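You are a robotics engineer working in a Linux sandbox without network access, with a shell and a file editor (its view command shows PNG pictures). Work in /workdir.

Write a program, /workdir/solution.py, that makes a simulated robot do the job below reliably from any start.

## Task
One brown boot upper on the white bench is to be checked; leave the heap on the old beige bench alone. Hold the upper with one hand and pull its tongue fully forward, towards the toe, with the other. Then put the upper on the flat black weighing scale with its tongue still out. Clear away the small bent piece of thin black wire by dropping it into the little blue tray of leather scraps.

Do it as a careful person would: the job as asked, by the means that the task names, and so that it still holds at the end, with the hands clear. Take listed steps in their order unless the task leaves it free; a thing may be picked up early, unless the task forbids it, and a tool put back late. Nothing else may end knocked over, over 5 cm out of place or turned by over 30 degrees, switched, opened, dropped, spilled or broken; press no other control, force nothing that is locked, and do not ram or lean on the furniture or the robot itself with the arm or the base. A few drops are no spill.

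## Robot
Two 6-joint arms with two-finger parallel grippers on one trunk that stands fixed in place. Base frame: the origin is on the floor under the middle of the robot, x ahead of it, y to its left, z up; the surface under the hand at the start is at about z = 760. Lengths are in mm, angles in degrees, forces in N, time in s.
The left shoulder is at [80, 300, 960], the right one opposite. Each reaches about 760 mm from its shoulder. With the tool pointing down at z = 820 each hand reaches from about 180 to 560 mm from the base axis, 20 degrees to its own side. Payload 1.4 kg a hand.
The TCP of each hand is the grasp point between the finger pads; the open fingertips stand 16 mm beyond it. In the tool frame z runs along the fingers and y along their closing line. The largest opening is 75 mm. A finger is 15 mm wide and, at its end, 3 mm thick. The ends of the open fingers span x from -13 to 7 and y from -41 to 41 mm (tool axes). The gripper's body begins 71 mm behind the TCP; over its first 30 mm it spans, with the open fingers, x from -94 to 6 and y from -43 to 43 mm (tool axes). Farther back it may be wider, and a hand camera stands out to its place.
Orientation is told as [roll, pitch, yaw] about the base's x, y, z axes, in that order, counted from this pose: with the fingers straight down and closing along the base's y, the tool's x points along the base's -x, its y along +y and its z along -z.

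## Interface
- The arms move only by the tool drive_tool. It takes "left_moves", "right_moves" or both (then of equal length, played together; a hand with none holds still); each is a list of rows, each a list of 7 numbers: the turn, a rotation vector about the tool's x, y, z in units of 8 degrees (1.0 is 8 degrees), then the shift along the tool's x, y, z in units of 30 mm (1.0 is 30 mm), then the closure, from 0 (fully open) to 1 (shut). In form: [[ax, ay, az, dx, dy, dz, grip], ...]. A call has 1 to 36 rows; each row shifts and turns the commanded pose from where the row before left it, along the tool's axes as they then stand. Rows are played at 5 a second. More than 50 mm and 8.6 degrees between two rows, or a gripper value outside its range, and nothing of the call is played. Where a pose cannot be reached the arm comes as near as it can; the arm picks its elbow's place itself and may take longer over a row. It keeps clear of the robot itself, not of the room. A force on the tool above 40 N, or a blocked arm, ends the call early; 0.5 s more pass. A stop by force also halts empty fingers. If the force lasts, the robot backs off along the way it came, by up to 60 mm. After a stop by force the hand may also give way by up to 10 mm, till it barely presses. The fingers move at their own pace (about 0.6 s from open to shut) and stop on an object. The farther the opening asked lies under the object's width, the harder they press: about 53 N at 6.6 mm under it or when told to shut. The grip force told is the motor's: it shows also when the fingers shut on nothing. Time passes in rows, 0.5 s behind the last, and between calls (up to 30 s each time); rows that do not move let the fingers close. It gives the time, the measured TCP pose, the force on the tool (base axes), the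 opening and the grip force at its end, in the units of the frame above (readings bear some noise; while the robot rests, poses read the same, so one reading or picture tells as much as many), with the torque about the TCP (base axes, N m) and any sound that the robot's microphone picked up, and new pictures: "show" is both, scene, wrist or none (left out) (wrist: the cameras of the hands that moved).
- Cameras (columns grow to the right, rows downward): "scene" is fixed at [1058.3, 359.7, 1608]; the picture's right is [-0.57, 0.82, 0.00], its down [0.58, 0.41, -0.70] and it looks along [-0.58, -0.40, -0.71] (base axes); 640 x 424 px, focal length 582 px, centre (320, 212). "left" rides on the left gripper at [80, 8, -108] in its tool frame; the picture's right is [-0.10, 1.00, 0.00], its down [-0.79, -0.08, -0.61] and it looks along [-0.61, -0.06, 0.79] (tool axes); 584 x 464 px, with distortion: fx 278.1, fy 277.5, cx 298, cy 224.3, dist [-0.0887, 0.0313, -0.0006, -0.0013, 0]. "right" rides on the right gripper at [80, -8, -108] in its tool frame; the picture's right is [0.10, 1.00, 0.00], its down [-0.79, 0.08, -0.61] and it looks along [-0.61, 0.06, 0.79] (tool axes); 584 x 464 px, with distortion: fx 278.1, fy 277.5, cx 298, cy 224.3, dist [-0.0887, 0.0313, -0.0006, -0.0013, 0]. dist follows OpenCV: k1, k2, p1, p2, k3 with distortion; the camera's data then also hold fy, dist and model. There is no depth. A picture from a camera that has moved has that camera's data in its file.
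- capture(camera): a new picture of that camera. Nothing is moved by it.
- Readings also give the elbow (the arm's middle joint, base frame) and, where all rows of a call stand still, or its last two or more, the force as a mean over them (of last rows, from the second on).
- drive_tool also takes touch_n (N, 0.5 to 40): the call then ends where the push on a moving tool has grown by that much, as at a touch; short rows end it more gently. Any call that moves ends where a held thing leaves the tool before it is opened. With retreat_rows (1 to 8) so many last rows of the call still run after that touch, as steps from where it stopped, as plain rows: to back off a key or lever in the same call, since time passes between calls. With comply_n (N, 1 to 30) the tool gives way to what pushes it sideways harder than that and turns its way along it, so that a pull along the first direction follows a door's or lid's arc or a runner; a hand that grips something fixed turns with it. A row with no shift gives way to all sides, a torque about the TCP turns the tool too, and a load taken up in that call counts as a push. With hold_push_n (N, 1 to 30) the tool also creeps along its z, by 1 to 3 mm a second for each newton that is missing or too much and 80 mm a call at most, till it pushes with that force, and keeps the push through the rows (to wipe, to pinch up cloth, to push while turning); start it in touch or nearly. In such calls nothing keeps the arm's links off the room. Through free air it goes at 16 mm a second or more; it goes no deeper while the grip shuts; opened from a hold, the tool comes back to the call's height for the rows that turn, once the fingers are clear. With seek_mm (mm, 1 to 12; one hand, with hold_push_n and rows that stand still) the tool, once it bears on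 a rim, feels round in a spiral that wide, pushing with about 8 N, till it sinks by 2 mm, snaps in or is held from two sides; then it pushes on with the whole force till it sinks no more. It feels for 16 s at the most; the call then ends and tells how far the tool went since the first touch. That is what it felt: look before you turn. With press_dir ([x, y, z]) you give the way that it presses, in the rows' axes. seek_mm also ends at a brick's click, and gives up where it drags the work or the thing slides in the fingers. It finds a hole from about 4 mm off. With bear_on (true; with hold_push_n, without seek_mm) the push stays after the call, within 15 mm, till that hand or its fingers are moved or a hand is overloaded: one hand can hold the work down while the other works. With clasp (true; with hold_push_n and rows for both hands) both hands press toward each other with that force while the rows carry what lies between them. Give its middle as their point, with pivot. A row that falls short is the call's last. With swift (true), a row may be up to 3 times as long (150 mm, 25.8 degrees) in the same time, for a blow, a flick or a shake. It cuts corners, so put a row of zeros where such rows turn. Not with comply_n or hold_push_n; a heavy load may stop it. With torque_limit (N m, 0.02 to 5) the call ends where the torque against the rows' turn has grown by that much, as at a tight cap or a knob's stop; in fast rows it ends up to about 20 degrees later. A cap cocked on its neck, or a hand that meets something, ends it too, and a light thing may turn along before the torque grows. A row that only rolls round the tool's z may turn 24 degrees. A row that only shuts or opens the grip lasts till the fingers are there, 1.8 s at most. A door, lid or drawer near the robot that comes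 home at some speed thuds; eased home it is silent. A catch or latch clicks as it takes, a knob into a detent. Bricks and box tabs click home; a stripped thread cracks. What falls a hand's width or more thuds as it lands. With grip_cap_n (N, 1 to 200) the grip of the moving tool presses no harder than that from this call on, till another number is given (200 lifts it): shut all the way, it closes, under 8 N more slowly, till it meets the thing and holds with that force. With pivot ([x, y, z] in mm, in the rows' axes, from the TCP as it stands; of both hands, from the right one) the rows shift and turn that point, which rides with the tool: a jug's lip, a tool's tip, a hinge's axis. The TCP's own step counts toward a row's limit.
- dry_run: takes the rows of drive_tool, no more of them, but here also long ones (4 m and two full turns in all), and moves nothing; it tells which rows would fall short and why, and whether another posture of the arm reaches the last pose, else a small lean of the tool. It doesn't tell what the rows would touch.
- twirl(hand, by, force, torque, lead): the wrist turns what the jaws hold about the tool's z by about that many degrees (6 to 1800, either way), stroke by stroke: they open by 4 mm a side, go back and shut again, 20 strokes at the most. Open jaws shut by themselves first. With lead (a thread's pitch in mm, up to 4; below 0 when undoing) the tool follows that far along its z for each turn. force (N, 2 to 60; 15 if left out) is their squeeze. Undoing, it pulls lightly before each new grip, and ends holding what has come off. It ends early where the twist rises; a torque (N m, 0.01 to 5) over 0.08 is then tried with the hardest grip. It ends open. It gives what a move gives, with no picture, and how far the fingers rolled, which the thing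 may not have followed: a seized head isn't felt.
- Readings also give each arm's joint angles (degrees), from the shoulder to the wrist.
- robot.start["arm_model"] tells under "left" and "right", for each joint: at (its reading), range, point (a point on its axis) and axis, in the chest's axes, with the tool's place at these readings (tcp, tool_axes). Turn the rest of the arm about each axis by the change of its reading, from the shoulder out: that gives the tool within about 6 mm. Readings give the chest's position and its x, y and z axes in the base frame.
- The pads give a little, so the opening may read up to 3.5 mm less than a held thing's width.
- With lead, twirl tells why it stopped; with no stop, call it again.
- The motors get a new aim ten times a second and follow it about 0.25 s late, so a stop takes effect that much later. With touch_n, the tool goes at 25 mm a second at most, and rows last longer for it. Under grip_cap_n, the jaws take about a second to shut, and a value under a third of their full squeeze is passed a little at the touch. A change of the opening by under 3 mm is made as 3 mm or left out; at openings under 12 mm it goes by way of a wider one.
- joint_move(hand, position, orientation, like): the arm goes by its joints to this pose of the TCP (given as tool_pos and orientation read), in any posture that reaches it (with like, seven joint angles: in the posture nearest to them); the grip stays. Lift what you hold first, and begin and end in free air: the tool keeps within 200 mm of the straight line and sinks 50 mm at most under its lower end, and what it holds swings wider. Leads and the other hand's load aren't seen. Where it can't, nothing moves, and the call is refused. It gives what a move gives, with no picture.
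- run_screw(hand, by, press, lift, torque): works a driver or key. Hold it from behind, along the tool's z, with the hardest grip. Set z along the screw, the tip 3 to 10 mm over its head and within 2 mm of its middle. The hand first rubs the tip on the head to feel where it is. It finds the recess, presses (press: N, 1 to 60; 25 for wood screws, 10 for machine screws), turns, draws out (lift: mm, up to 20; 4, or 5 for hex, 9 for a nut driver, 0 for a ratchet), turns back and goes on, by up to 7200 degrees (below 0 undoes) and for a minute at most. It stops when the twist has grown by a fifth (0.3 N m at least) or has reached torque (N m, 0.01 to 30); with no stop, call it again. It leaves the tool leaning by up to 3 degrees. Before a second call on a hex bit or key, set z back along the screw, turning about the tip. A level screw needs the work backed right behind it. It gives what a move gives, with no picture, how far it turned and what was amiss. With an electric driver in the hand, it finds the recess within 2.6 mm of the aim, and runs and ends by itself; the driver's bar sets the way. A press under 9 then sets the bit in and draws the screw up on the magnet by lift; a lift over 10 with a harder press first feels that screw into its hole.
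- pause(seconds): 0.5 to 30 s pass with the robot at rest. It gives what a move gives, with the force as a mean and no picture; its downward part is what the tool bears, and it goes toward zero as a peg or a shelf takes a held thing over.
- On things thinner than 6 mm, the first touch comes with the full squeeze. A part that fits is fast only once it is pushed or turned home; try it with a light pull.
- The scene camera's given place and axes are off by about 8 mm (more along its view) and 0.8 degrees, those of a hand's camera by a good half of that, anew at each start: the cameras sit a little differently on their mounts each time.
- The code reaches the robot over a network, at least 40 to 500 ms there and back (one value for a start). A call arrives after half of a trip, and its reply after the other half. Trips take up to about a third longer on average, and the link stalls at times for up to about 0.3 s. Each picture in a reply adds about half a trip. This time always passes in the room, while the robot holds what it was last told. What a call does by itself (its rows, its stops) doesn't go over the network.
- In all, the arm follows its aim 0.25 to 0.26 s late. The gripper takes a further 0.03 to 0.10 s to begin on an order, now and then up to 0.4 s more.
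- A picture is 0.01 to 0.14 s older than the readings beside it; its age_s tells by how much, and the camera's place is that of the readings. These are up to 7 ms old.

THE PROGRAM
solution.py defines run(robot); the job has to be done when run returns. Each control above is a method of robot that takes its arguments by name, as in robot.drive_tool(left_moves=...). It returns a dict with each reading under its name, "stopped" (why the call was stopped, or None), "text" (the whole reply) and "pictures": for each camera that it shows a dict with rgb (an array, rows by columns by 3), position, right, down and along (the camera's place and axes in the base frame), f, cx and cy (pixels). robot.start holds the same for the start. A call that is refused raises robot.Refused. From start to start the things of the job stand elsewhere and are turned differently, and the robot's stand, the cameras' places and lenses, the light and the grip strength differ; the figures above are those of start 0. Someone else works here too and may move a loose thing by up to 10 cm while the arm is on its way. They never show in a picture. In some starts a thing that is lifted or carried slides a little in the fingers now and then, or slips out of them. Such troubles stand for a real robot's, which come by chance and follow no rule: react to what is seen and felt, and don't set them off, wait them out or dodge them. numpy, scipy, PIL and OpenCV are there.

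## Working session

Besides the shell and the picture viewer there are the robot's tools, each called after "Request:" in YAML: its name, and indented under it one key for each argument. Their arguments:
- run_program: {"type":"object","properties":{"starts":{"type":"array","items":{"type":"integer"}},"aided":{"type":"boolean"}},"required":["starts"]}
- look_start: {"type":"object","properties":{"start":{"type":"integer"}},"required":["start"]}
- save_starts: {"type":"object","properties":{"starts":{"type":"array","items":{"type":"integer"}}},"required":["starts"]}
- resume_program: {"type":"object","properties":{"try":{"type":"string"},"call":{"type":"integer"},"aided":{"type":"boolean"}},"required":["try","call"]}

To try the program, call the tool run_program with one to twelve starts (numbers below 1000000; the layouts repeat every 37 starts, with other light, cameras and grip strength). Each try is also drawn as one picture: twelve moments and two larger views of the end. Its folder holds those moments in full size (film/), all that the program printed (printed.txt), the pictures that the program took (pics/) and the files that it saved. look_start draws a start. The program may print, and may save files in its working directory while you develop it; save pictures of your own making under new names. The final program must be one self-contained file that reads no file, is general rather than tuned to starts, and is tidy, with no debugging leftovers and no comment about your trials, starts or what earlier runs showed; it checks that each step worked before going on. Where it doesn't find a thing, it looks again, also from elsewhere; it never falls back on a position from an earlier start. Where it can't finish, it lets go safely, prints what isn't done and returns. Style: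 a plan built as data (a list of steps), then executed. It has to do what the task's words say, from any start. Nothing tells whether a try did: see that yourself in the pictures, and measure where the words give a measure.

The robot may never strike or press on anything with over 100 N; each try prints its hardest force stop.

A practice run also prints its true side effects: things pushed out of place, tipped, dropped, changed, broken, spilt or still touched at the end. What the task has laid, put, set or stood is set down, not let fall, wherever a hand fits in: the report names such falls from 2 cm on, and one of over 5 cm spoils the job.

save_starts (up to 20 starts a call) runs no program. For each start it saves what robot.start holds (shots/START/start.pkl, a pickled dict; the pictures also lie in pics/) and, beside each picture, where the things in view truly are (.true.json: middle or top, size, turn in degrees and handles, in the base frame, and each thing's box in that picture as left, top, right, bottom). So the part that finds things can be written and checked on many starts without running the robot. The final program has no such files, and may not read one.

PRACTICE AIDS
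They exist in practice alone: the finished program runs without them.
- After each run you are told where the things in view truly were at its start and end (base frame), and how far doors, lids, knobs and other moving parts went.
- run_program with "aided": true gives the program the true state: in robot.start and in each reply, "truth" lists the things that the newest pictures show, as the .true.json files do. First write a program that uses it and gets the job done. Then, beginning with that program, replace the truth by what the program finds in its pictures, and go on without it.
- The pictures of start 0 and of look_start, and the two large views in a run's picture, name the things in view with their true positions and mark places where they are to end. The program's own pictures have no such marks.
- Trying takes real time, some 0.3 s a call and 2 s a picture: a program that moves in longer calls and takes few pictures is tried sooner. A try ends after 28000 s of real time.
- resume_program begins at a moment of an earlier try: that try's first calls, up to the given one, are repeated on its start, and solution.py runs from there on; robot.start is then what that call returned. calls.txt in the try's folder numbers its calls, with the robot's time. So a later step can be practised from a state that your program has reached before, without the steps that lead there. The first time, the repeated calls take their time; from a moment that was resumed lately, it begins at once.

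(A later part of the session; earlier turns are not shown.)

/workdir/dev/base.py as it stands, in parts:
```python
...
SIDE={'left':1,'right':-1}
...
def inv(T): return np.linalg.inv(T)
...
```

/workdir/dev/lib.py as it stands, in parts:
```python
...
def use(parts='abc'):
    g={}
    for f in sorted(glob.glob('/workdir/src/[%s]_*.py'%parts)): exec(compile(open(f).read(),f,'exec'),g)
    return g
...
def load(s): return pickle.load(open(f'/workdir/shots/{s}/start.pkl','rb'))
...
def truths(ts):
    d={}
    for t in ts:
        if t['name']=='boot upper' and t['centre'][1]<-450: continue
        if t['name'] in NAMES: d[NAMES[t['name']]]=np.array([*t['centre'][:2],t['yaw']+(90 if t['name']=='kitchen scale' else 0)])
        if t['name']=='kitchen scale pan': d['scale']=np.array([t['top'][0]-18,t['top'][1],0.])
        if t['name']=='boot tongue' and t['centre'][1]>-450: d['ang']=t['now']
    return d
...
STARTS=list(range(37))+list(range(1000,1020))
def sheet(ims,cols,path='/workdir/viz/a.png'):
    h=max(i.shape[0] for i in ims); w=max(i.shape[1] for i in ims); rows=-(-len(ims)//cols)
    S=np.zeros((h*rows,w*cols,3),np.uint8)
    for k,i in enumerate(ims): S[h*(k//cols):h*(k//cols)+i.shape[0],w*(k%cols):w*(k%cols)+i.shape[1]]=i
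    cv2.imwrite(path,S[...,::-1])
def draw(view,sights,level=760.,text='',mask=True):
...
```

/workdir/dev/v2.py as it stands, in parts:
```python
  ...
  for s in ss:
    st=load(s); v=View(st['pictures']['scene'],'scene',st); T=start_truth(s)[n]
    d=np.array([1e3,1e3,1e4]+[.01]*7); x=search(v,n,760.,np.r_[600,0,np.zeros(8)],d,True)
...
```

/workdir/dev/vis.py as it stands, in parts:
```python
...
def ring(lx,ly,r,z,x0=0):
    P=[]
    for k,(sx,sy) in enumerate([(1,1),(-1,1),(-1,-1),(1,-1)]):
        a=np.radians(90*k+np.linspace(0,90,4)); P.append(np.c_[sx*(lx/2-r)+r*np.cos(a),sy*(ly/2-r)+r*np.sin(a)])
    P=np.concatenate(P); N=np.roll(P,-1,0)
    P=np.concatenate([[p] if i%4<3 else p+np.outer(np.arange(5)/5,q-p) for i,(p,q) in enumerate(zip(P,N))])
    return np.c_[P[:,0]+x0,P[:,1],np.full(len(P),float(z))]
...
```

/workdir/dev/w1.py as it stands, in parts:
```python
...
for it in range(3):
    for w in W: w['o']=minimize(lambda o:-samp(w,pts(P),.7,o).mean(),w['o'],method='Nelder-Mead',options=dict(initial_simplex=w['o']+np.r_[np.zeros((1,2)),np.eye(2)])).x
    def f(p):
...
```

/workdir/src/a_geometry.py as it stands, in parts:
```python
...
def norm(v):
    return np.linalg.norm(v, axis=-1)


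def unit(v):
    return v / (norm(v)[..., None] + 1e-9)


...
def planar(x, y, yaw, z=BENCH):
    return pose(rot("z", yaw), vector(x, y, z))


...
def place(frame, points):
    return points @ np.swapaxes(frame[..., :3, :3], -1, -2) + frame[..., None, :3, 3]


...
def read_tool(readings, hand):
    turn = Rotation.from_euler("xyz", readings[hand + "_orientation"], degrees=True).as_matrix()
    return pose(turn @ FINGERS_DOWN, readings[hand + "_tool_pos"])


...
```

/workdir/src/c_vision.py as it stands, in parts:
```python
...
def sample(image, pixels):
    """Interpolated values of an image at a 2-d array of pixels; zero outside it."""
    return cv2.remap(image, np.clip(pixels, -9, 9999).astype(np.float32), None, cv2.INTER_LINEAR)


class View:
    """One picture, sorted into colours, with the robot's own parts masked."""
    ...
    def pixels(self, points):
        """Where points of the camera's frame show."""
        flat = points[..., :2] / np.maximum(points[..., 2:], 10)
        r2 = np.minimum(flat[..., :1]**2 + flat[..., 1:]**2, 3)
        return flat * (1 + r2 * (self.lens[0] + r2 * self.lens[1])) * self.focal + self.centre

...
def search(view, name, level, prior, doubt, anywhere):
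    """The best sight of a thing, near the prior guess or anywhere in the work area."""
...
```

```bash
cd /workdir; export OMP_NUM_THREADS=1 OPENBLAS_NUM_THREADS=1; cat > dev/v4.py <<'E'
from lib import *
globals().update(use())
rng=np.random.default_rng(1); ims=[]; part=int(sys.argv[1])
L=[(f,l) for f in sorted(glob.glob('/workdir/runs/01[0-4]*/log.pkl')) for l in pickle.load(open(f,'rb')) if l['h']!='scene' and l['tag'] in('pre','near','at','beside')]
print(len(L))
for f,l in L[part::2]:
    T=truths(l['truth']); v=View(l['pic'],l['h'],l['r']); b=np.r_[T['boot'],T['ang'],np.zeros(6)]; S=[]
    t=time.time()
    for off,d in (([12,12,1,0],[3,3,1.5,8,20,20,12,3,3,2.5]),([0,0,0,0],[60,60,15,8,3,3,12,3,3,1]),([45,45,8,0],[60,60,15,8,3,3,12,3,3,1])):
        p=b.copy(); p[:4]+=np.array(off)*rng.choice([-1,1],4); S.append(search(v,'boot',760.,p,np.array(d,float),False))
    tool=read_tool(l['r'],l['h'])
    rel=[place(inv(planar(*s.guess[:3])),(tool[:3,3]+s.guess[4:7])[None])[0] for s in S]
    print(f[14:25],l['tag'],l['h'][0],[round(100*s.quality) for s in S],rel[0],[round(norm(r-rel[0])) for r in rel[1:]],S[1].guess[3:4],S[1].guess[6:9],'%.1f'%((time.time()-t)/3))
    ims.append(cv2.resize(draw(v,S[:1],text=f"{f[14:25]} {l['tag']}"),None,fx=.66,fy=.66,interpolation=cv2.INTER_AREA))
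if part==0: sheet(ims[:20],5)
E
(python3 dev/v4.py 1 > /tmp/o2 2>&1 &) ; python3 dev/v4.py 0; sleep 3; cat /tmp/o2
```

```text
50
010_start16 pre l [65, 64, 64] [ 17.5 -19.5 244.1] [0, 0] [-0.5] [ 8.4 -1.6  0.6] 1.1
010_start16 at l [58, 54, 55] [-15.9  27.6 171.9] [1, 2] [0.5] [ 7.3 -0.   1. ] 0.9
010_start29 at r [62, 61, 61] [88.2 12.4 62.5] [0, 0] [-3.7] [-11.7  -1.9   1.4] 0.9
010_start3/ near r [48, 49, 8] [ 14.4  -1.7 185.2] [1, 48] [-0.8] [10.1 -0.5 -1.1] 1.1
011_start0/ pre l [67, 67, 67] [-152.    26.7  173.3] [0, 1] [1.1] [-8.   3.2  0.8] 0.9
011_start0/ at l [45, 47, 46] [-71.2  31.9 111. ] [0, 0] [4.9] [-6.1  3.7  2. ] 1.0
011_start29 at r [61, 61, 62] [70.9  7.2 65.8] [0, 0] [-1.5] [-11.7  -1.1   2.1] 0.7
011_start3/ at r [59, 58, 57] [80.8  2.2 81.2] [0, 0] [2.1] [10.   1.  -0.7] 0.7
011_start6/ near l [63, 62, 61] [-101.5   31.   160.7] [0, 0] [1.5] [-1.2  3.1 -1.6] 0.6
012_start21 pre l [62, 61, 63] [127.9 -71.6  72.6] [1, 1] [0.1] [12.1 -0.5 -1.8] 0.5
012_start21 beside l [43, 44, 44] [ 69.5 -77.4  40.4] [1, 1] [-1.2] [ 5.8 -2.2 -2.7] 0.7
012_start3/ pre l [54, 57, 57] [ 39.5 -14.3  91.4] [2, 2] [0.5] [-5.6 -0.4  4. ] 0.5
012_start3/ beside l [51, 53, 51] [ 39.7 -33.5  80. ] [2, 2] [0.9] [-7.4 -2.   3.1] 0.5
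013_start21 pre l [51, 52, 51] [101.  -75.8 120.1] [0, 0] [-1.1] [12.7  0.3 -1.8] 0.7
013_start21 beside l [43, 45, 44] [ 60.3 -73.1  44.6] [1, 1] [-0.5] [ 7.4 -1.7 -3.3] 0.9
013_start3/ pre l [51, 55, 55] [ 78.2 -89.  104. ] [1, 2] [1.3] [-8.1 -0.1  2.8] 0.8
013_start3/ beside l [46, 47, 48] [ 46.6 -83.7  28.2] [2, 3] [1.5] [-8.  -0.7  2.8] 0.8
014_start29 pre l [52, 51, 51] [103.3 -94.1 128.1] [2, 2] [-1.2] [24.5  0.2 -5. ] 0.5
014_start29 beside l [45, 45, 45] [ 65.7 -82.3  61.8] [1, 1] [0.2] [22.   0.9 -7.2] 0.6
014_start3/ pre l [76, 72, 75] [149.9 -56.  105.9] [3, 2] [-1.1] [-6.2 -0.6  5. ] 0.5
014_start3/ pre l [55, 57, 59] [104.2 -75.6  95.5] [2, 2] [0.5] [-10.4  -0.8   3. ] 0.6
014_start3/ beside l [50, 54, 52] [ 89.9 -78.2  81.2] [6, 1] [0.] [-12.2  -1.3   2.7] 0.7
014_start33 pre l [52, 52, 52] [ 10.4 -45.3 106.4] [0, 0] [-1.9] [-3.7  0.4  1.1] 0.5
014_start33 pre l [54, 55, 56] [ 86.1 -78.4 100.8] [2, 2] [2.1] [-1.3 -0.8 -1.7] 0.6
014_start33 beside l [26, 30, 26] [ 58.1 -77.   26.7] [5, 6] [-5.] [-8.3 -1.8  1.4] 0.7
50
010_start16 near l [57, 56, 57] [ -2.    8.5 189.2] [0, 0] [0.8] [ 8.  -0.1  0.6] 0.9
010_start29 pre r [61, 62, 63] [84.7 11.5 76.4] [0, 0] [-2.1] [-12.1  -1.6   1.9] 0.8
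010_start3/ pre r [54, 53, 60] [ 51.3  36.9 224.4] [1, 0] [0.8] [11.6  0.  -1. ] 0.9
010_start3/ at r [45, 7, 10] [  2.  -11.  172.8] [72, 87] [-19.6] [-2.1 -0.1 -0.3] 0.9
011_start0/ near l [61, 62, 61] [-107.8   35.2  136.2] [0, 0] [1.1] [-6.6  3.1  1.2] 0.8
011_start29 pre r [62, 63, 63] [74.5  9.  78.4] [0, 0] [-2.1] [-12.5  -0.8   2.2] 0.8
011_start3/ pre r [62, 61, 61] [88.4  0.4 97.3] [0, 0] [0.3] [ 9.5  0.9 -0.3] 0.8
011_start6/ pre l [72, 72, 72] [-126.    31.7  201.9] [0, 1] [0.9] [1.3 3.  1.4] 0.8
011_start6/ at l [49, 49, 51] [-81.4  33.3 116.7] [0, 0] [2.5] [ 2.   2.9 -1.7] 0.8
012_start21 pre r [60, 63, 11] [116.   87.7  66.1] [3, 113] [0.1] [ 3.9 -1.  -1.2] 0.9
012_start21 beside r [54, 13, 53] [59.4 71.2 38.9] [51, 1] [-7.3] [-11.2  -1.3  -0.9] 0.9
012_start3/ pre r [69, 68, 67] [ 71.3 152.   76.2] [4, 4] [0.4] [12.6  2.3 -2.2] 0.8
012_start3/ beside r [55, 57, 59] [ 57.5 112.8  49. ] [2, 3] [-2.4] [12.   2.1 -0.7] 0.8
013_start21 pre r [60, 59, 59] [ 92.3  77.5 112.3] [1, 1] [-0.5] [ 4.3 -1.6 -1.1] 1.1
013_start21 beside r [51, 16, 30] [45.7 68.4 41.7] [71, 12] [-20.4] [-2.4  0.2 -0.9] 0.7
013_start3/ pre r [65, 64, 66] [ 97.3  89.3 125.4] [1, 1] [0.] [10.1  2.8 -3.2] 0.6
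013_start3/ beside r [22, 13, 14] [36.7 81.2 46.8] [29, 26] [-16.6] [ 6.3  1.6 -3. ] 0.9
014_start29 pre r [66, 65, 65] [87.7 80.5 97.6] [0, 0] [1.1] [-11.4  -2.   -0.6] 0.8
014_start29 beside r [23, 32, 45] [28.8 72.5 24. ] [5, 8] [-14.] [-15.5   0.3   0.4] 0.8
014_start3/ pre r [75, 77, 77] [174.  124.2 128.5] [2, 2] [0.6] [14.   1.8 -2.3] 0.5
014_start3/ pre r [65, 66, 66] [120.7 102.5 130.5] [0, 0] [-1.] [24.4  2.9 -4.9] 0.6
014_start3/ beside r [70, 70, 71] [119.8 100.9 118.2] [1, 1] [0.8] [11.9  2.  -2.9] 0.6
014_start33 pre r [37, 34, 61] [ -3.6 109.3 138.2] [11, 21] [-14.4] [26.8  2.9 -4.5] 0.6
014_start33 pre r [57, 58, 59] [ 92.3  84.3 151.3] [0, 1] [-3.3] [42.9  4.5 -5.3] 0.5
014_start33 beside r [24, 24, 44] [63.4 70.7 74.4] [1, 17] [-11.7] [38.2  2.  -2.8] 0.6
```

View /workdir/viz/a.png

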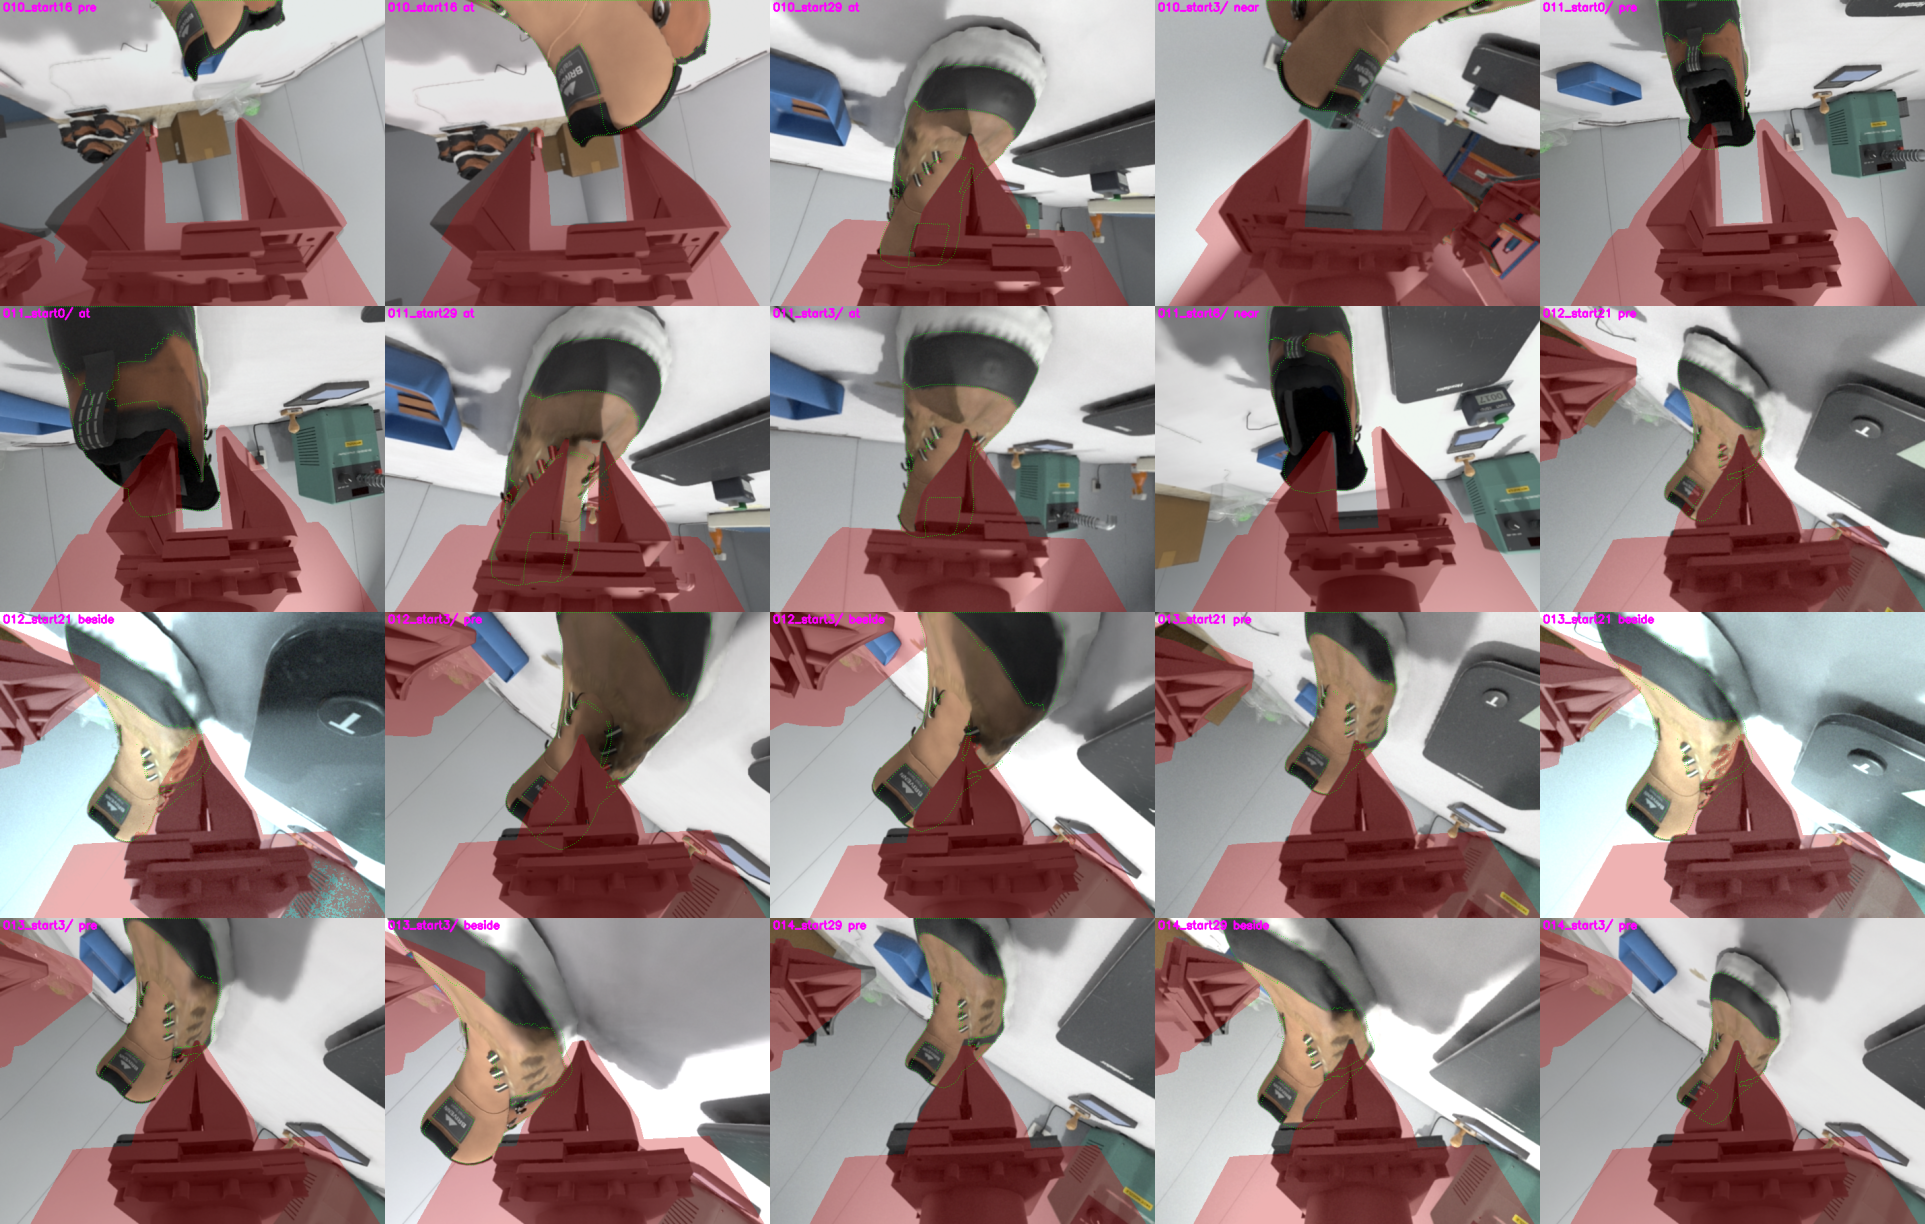

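```bash
cd /workdir; export OMP_NUM_THREADS=1 OPENBLAS_NUM_THREADS=1; cat > dev/m1.py <<'E'
from lib import *
globals().update(use())
from scipy.optimize import minimize
D=[]
for s in STARTS:
    st=load(s)
    for h in SIDE:
        v=View(st['pictures'][h],h,st); v.l=cv2.GaussianBlur(v.rgb.mean(2),(0,0),.6); v.colours=v.free=None; v.M=inv(v.frame)@read_tool(st,h); v.w=st[h+'_width']; v.s=s; v.h=h; v.rgb=(255*np.clip(v.rgb[130:300,130:470],0,1)).astype(np.uint8); D.append(v)
print(np.array([inv(v.M)[:3,3] for v in D[::2]]).std(0),np.array([v.focal[0] for v in D]).std())
O=np.array([(-30,0,-20),(-14,0,0),(-3,0,16),(4,3,16),(7,7,0),(7,12,-20)],float)
def pts(O,w):
    P=np.concatenate([np.linspace(a,b,7)[:-1] for a,b in zip(O,O[1:])])+[0,w/2,0]
    return np.array([P,(P*[1,-1,1])[::-1]])
def sc(v,O,sh,k=1.5):
    P=pts(O,v.w); u=v.pixels(place(v.M,P.reshape(-1,3))[None]-sh[:,None]); u0=v.pixels(place(v.M,P))
    n=(unit(np.gradient(u0,axis=1))[...,::-1]*[-1,1]).reshape(-1,2)*SG
    return np.sqrt(np.clip(sample(v.l,u+k*n)-sample(v.l,u-k*n),0,.4)).mean(1)
G=box(*[np.arange(-15,16,1.5)]*3); g=box(*[np.arange(-2,2.1,.4)]*3)
for SG in (1,-1): print(SG,sc(D[0],O,G,3).max())
SG=max((1,-1),key=lambda s:(globals().__setitem__('SG',s),sc(D[0],O,G,3).max())[1])
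for it in range(4):
    for v in D:
        a=G[np.argmax(sc(v,O,G,3))]; q=sc(v,O,a+g); v.sh=a+g[np.argmax(q)]; v.q=q.max()
    S=np.array([v.sh for v in D]); print('mean',S.mean(0),np.median(S,0),'std',S.std(0),'q',np.percentile([100*v.q for v in D],[0,5,50]))
    m=np.median(S,0); good=[v for v in D if v.q>np.percentile([v.q for v in D],30)]
    if it==3: break
    def mk(p): Q=O.copy(); Q[[0,1,2],0]+=p[:3]; Q[[3,4,5],1]+=p[3:6]; Q[[2,3],2]+=p[6]; return Q
    p=minimize(lambda p:-np.mean([sc(v,mk(p),v.sh[None],2.5 if it==0 else 1.2)[0] for v in good[::3]]),np.zeros(7),method='Nelder-Mead',options=dict(initial_simplex=np.r_[np.zeros((1,7)),2*np.eye(7)],maxfev=400)).x
    O=mk(p); print(O.round(1).tolist())
ims=[]
for v in sorted(D,key=lambda v:v.q)[:10]+D[:10]:
    im=v.rgb.copy()
    for p in (v.pixels(place(v.M,pts(O,v.w).reshape(-1,3))-v.sh)-130).round().astype(int): cv2.circle(im,tuple(p.tolist()),0,(255,0,0),-1)
    cv2.putText(im,f'{v.s}{v.h[0]} {v.q:.2f} {v.sh}',(2,12),0,.4,(255,0,255),1); ims.append(im)
sheet(ims,5); print(SG)
E
python3 dev/m1.py
```

```text
[0.8 0.7 0.3] 3.0517578e-05
1 0.18158334
-1 0.44345838
mean [ 0.2 -1.4 -3.1] [-0.  -1.2 -2.5] std [3.9 4.3 6.4] q [21.5 23.9 39.1]
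[[-29.7, 0.0, -20.0], [-13.5, 0.0, 0.0], [-4.2, 0.0, 18.6], [4.0, 4.1, 18.6], [7.0, 7.0, 0.0], [7.0, 10.6, -20.0]]
mean [ 0.2 -1.2 -2.6] [-0.  -1.2 -1.4] std [3.4 3.7 6.6] q [20.1 24.9 42.6]
[[-27.5, 0.0, -20.0], [-16.5, 0.0, 0.0], [6.3, 0.0, 17.7], [4.0, 6.1, 17.7], [7.0, 6.1, 0.0], [7.0, 10.9, -20.0]]
mean [ 0.2 -1.6 -1.1] [-0.  -2.  -0.5] std [3.3 3.8 6.3] q [22.5 28.4 45.8]
[[-28.9, 0.0, -20.0], [-17.8, 0.0, 0.0], [6.1, 0.0, 18.3], [4.0, 5.8, 18.3], [7.0, 5.7, 0.0], [7.0, 10.9, -20.0]]
mean [ 0.2 -1.9  0.2] [-0.  -2.2  0.1] std [3.2 3.7 6.2] q [23.4 28.7 46.2]
-1
```

View /workdir/viz/a.png

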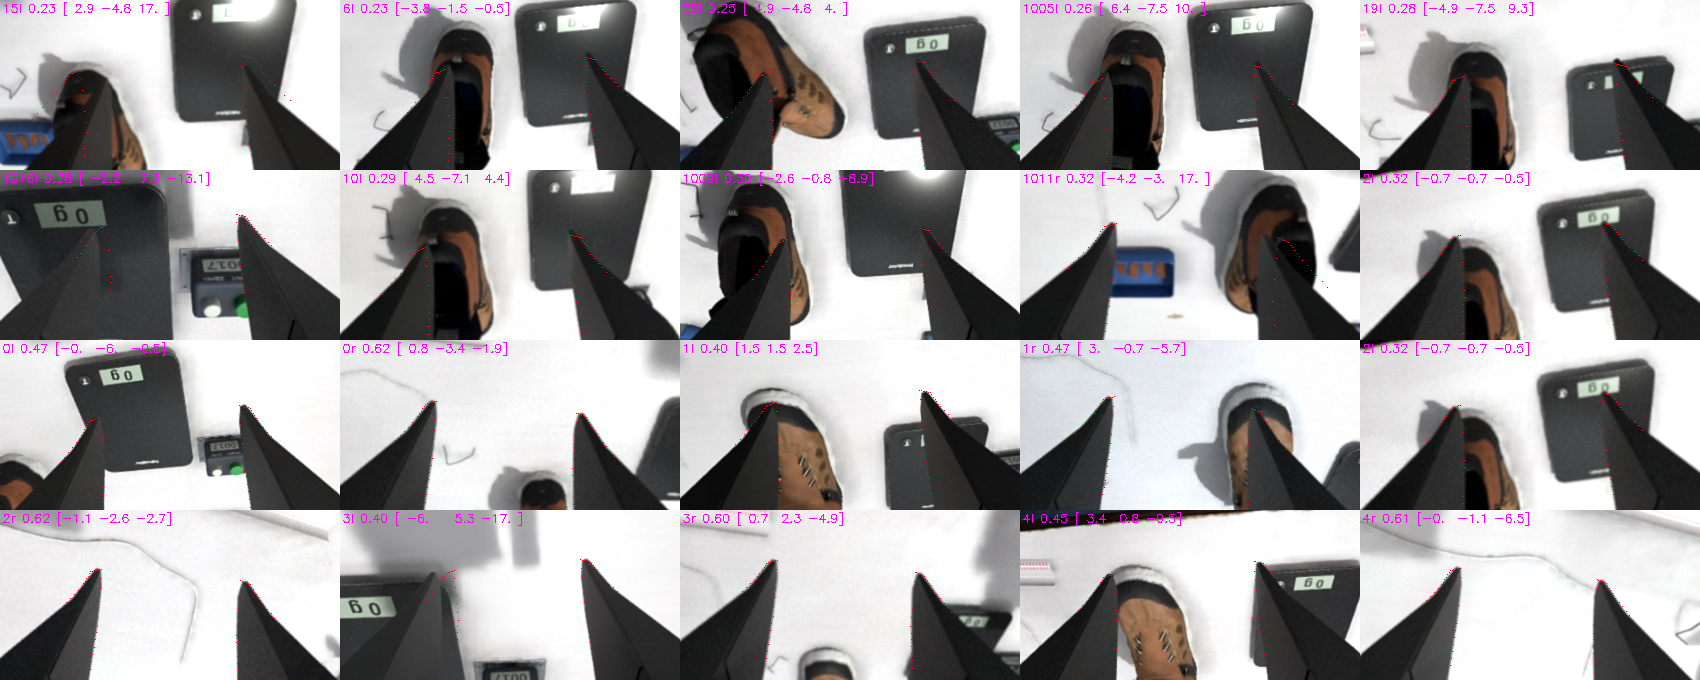

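```bash
cd /workdir; export OMP_NUM_THREADS=1 OPENBLAS_NUM_THREADS=1; python3 - <<'E'
s=open('/workdir/dev/m1.py').read()
s=s.replace("O=np.array([(-30,0,-20),(-14,0,0),(-3,0,16),(4,3,16),(7,7,0),(7,12,-20)],float)","O=np.array([(-31,0,-20),(-17,0,0),(3,0,16),(4,2.5,16),(6,6,0),(6,11,-20)],float)")
s=s.replace("range(4)","range(5)").replace("it==3","it==4").replace("percentile([v.q for v in D],30)","percentile([v.q for v in D],60)")
s=s.replace("Q[[2,3],2]+=p[6]; return Q","Q[3,0]+=p[6]; return Q").replace("good[::3]","good[::2]")
s=s.replace("    O=mk(p);","    O=mk(p); m=np.mean([v.sh@v.M[:3,:3] for v in D if v.q>.42],0); O[:,[0,2]]-=m[[0,2]]; print(m,np.std([v.sh for v in good],0));")
s=s.replace("np.linspace(a,b,7)[:-1] for a,b in zip(O,O[1:])]","np.linspace(a,b,n)[:-1] for a,b,n in zip(O,O[1:],(7,8,3,8,7))]")
open('/workdir/dev/m1.py','w').write(s)
E
python3 dev/m1.py
```

```text
[0.8 0.7 0.3] 3.0517578e-05
1 0.16292225
-1 0.47839138
mean [ 0.1  0.1 -1.1] [-0.  -0.2 -0.5] std [3.3 3.9 6.1] q [21.3 26.3 43. ]
[ 0.4  0.4 -0.9] [3.  3.3 4.9]
[[-31.8, 0.0, -19.1], [-16.7, 0.0, 0.9], [3.8, 0.0, 16.9], [5.0, 3.2, 16.9], [5.6, 6.0, 0.9], [5.6, 9.5, -19.1]]
mean [ 0.2 -0.3  0.1] [-0.  -0.4  0.6] std [3.3 3.8 6.2] q [19.8 28.9 46. ]
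[-0.2  0.3  0.4] [3.  3.3 4.8]
[[-29.2, 0.0, -19.5], [-17.2, 0.0, 0.5], [3.3, 0.0, 16.5], [5.3, 3.0, 16.5], [5.9, 5.7, 0.5], [5.9, 9.8, -19.5]]
mean [ 0.2 -0.1 -0.8] [-0.  -0.4  0.2] std [3.5 3.9 6.3] q [20.2 28.9 46. ]
[ 0.1  0.2 -0.5] [3.  3.2 4.9]
[[-28.9, 0.0, -19.0], [-17.5, 0.0, 1.0], [2.9, 0.0, 17.0], [5.1, 3.1, 17.0], [5.8, 5.4, 1.0], [5.8, 9.8, -19.0]]
mean [ 0.2 -0.2 -0.3] [-0.  -0.6  0.8] std [3.5 3.9 6.3] q [20.4 29.1 46.1]
[-0.1  0.1 -0.2] [3.1 3.3 4.7]
[[-28.7, 0.0, -18.8], [-17.4, 0.0, 1.2], [3.0, 0.0, 17.2], [5.1, 3.0, 17.2], [5.9, 5.4, 1.2], [5.9, 9.6, -18.8]]
mean [ 0.2 -0.3 -0.3] [-0.  -0.7 -0.3] std [3.5 3.9 6.4] q [20.4 29.1 46. ]
-1
```

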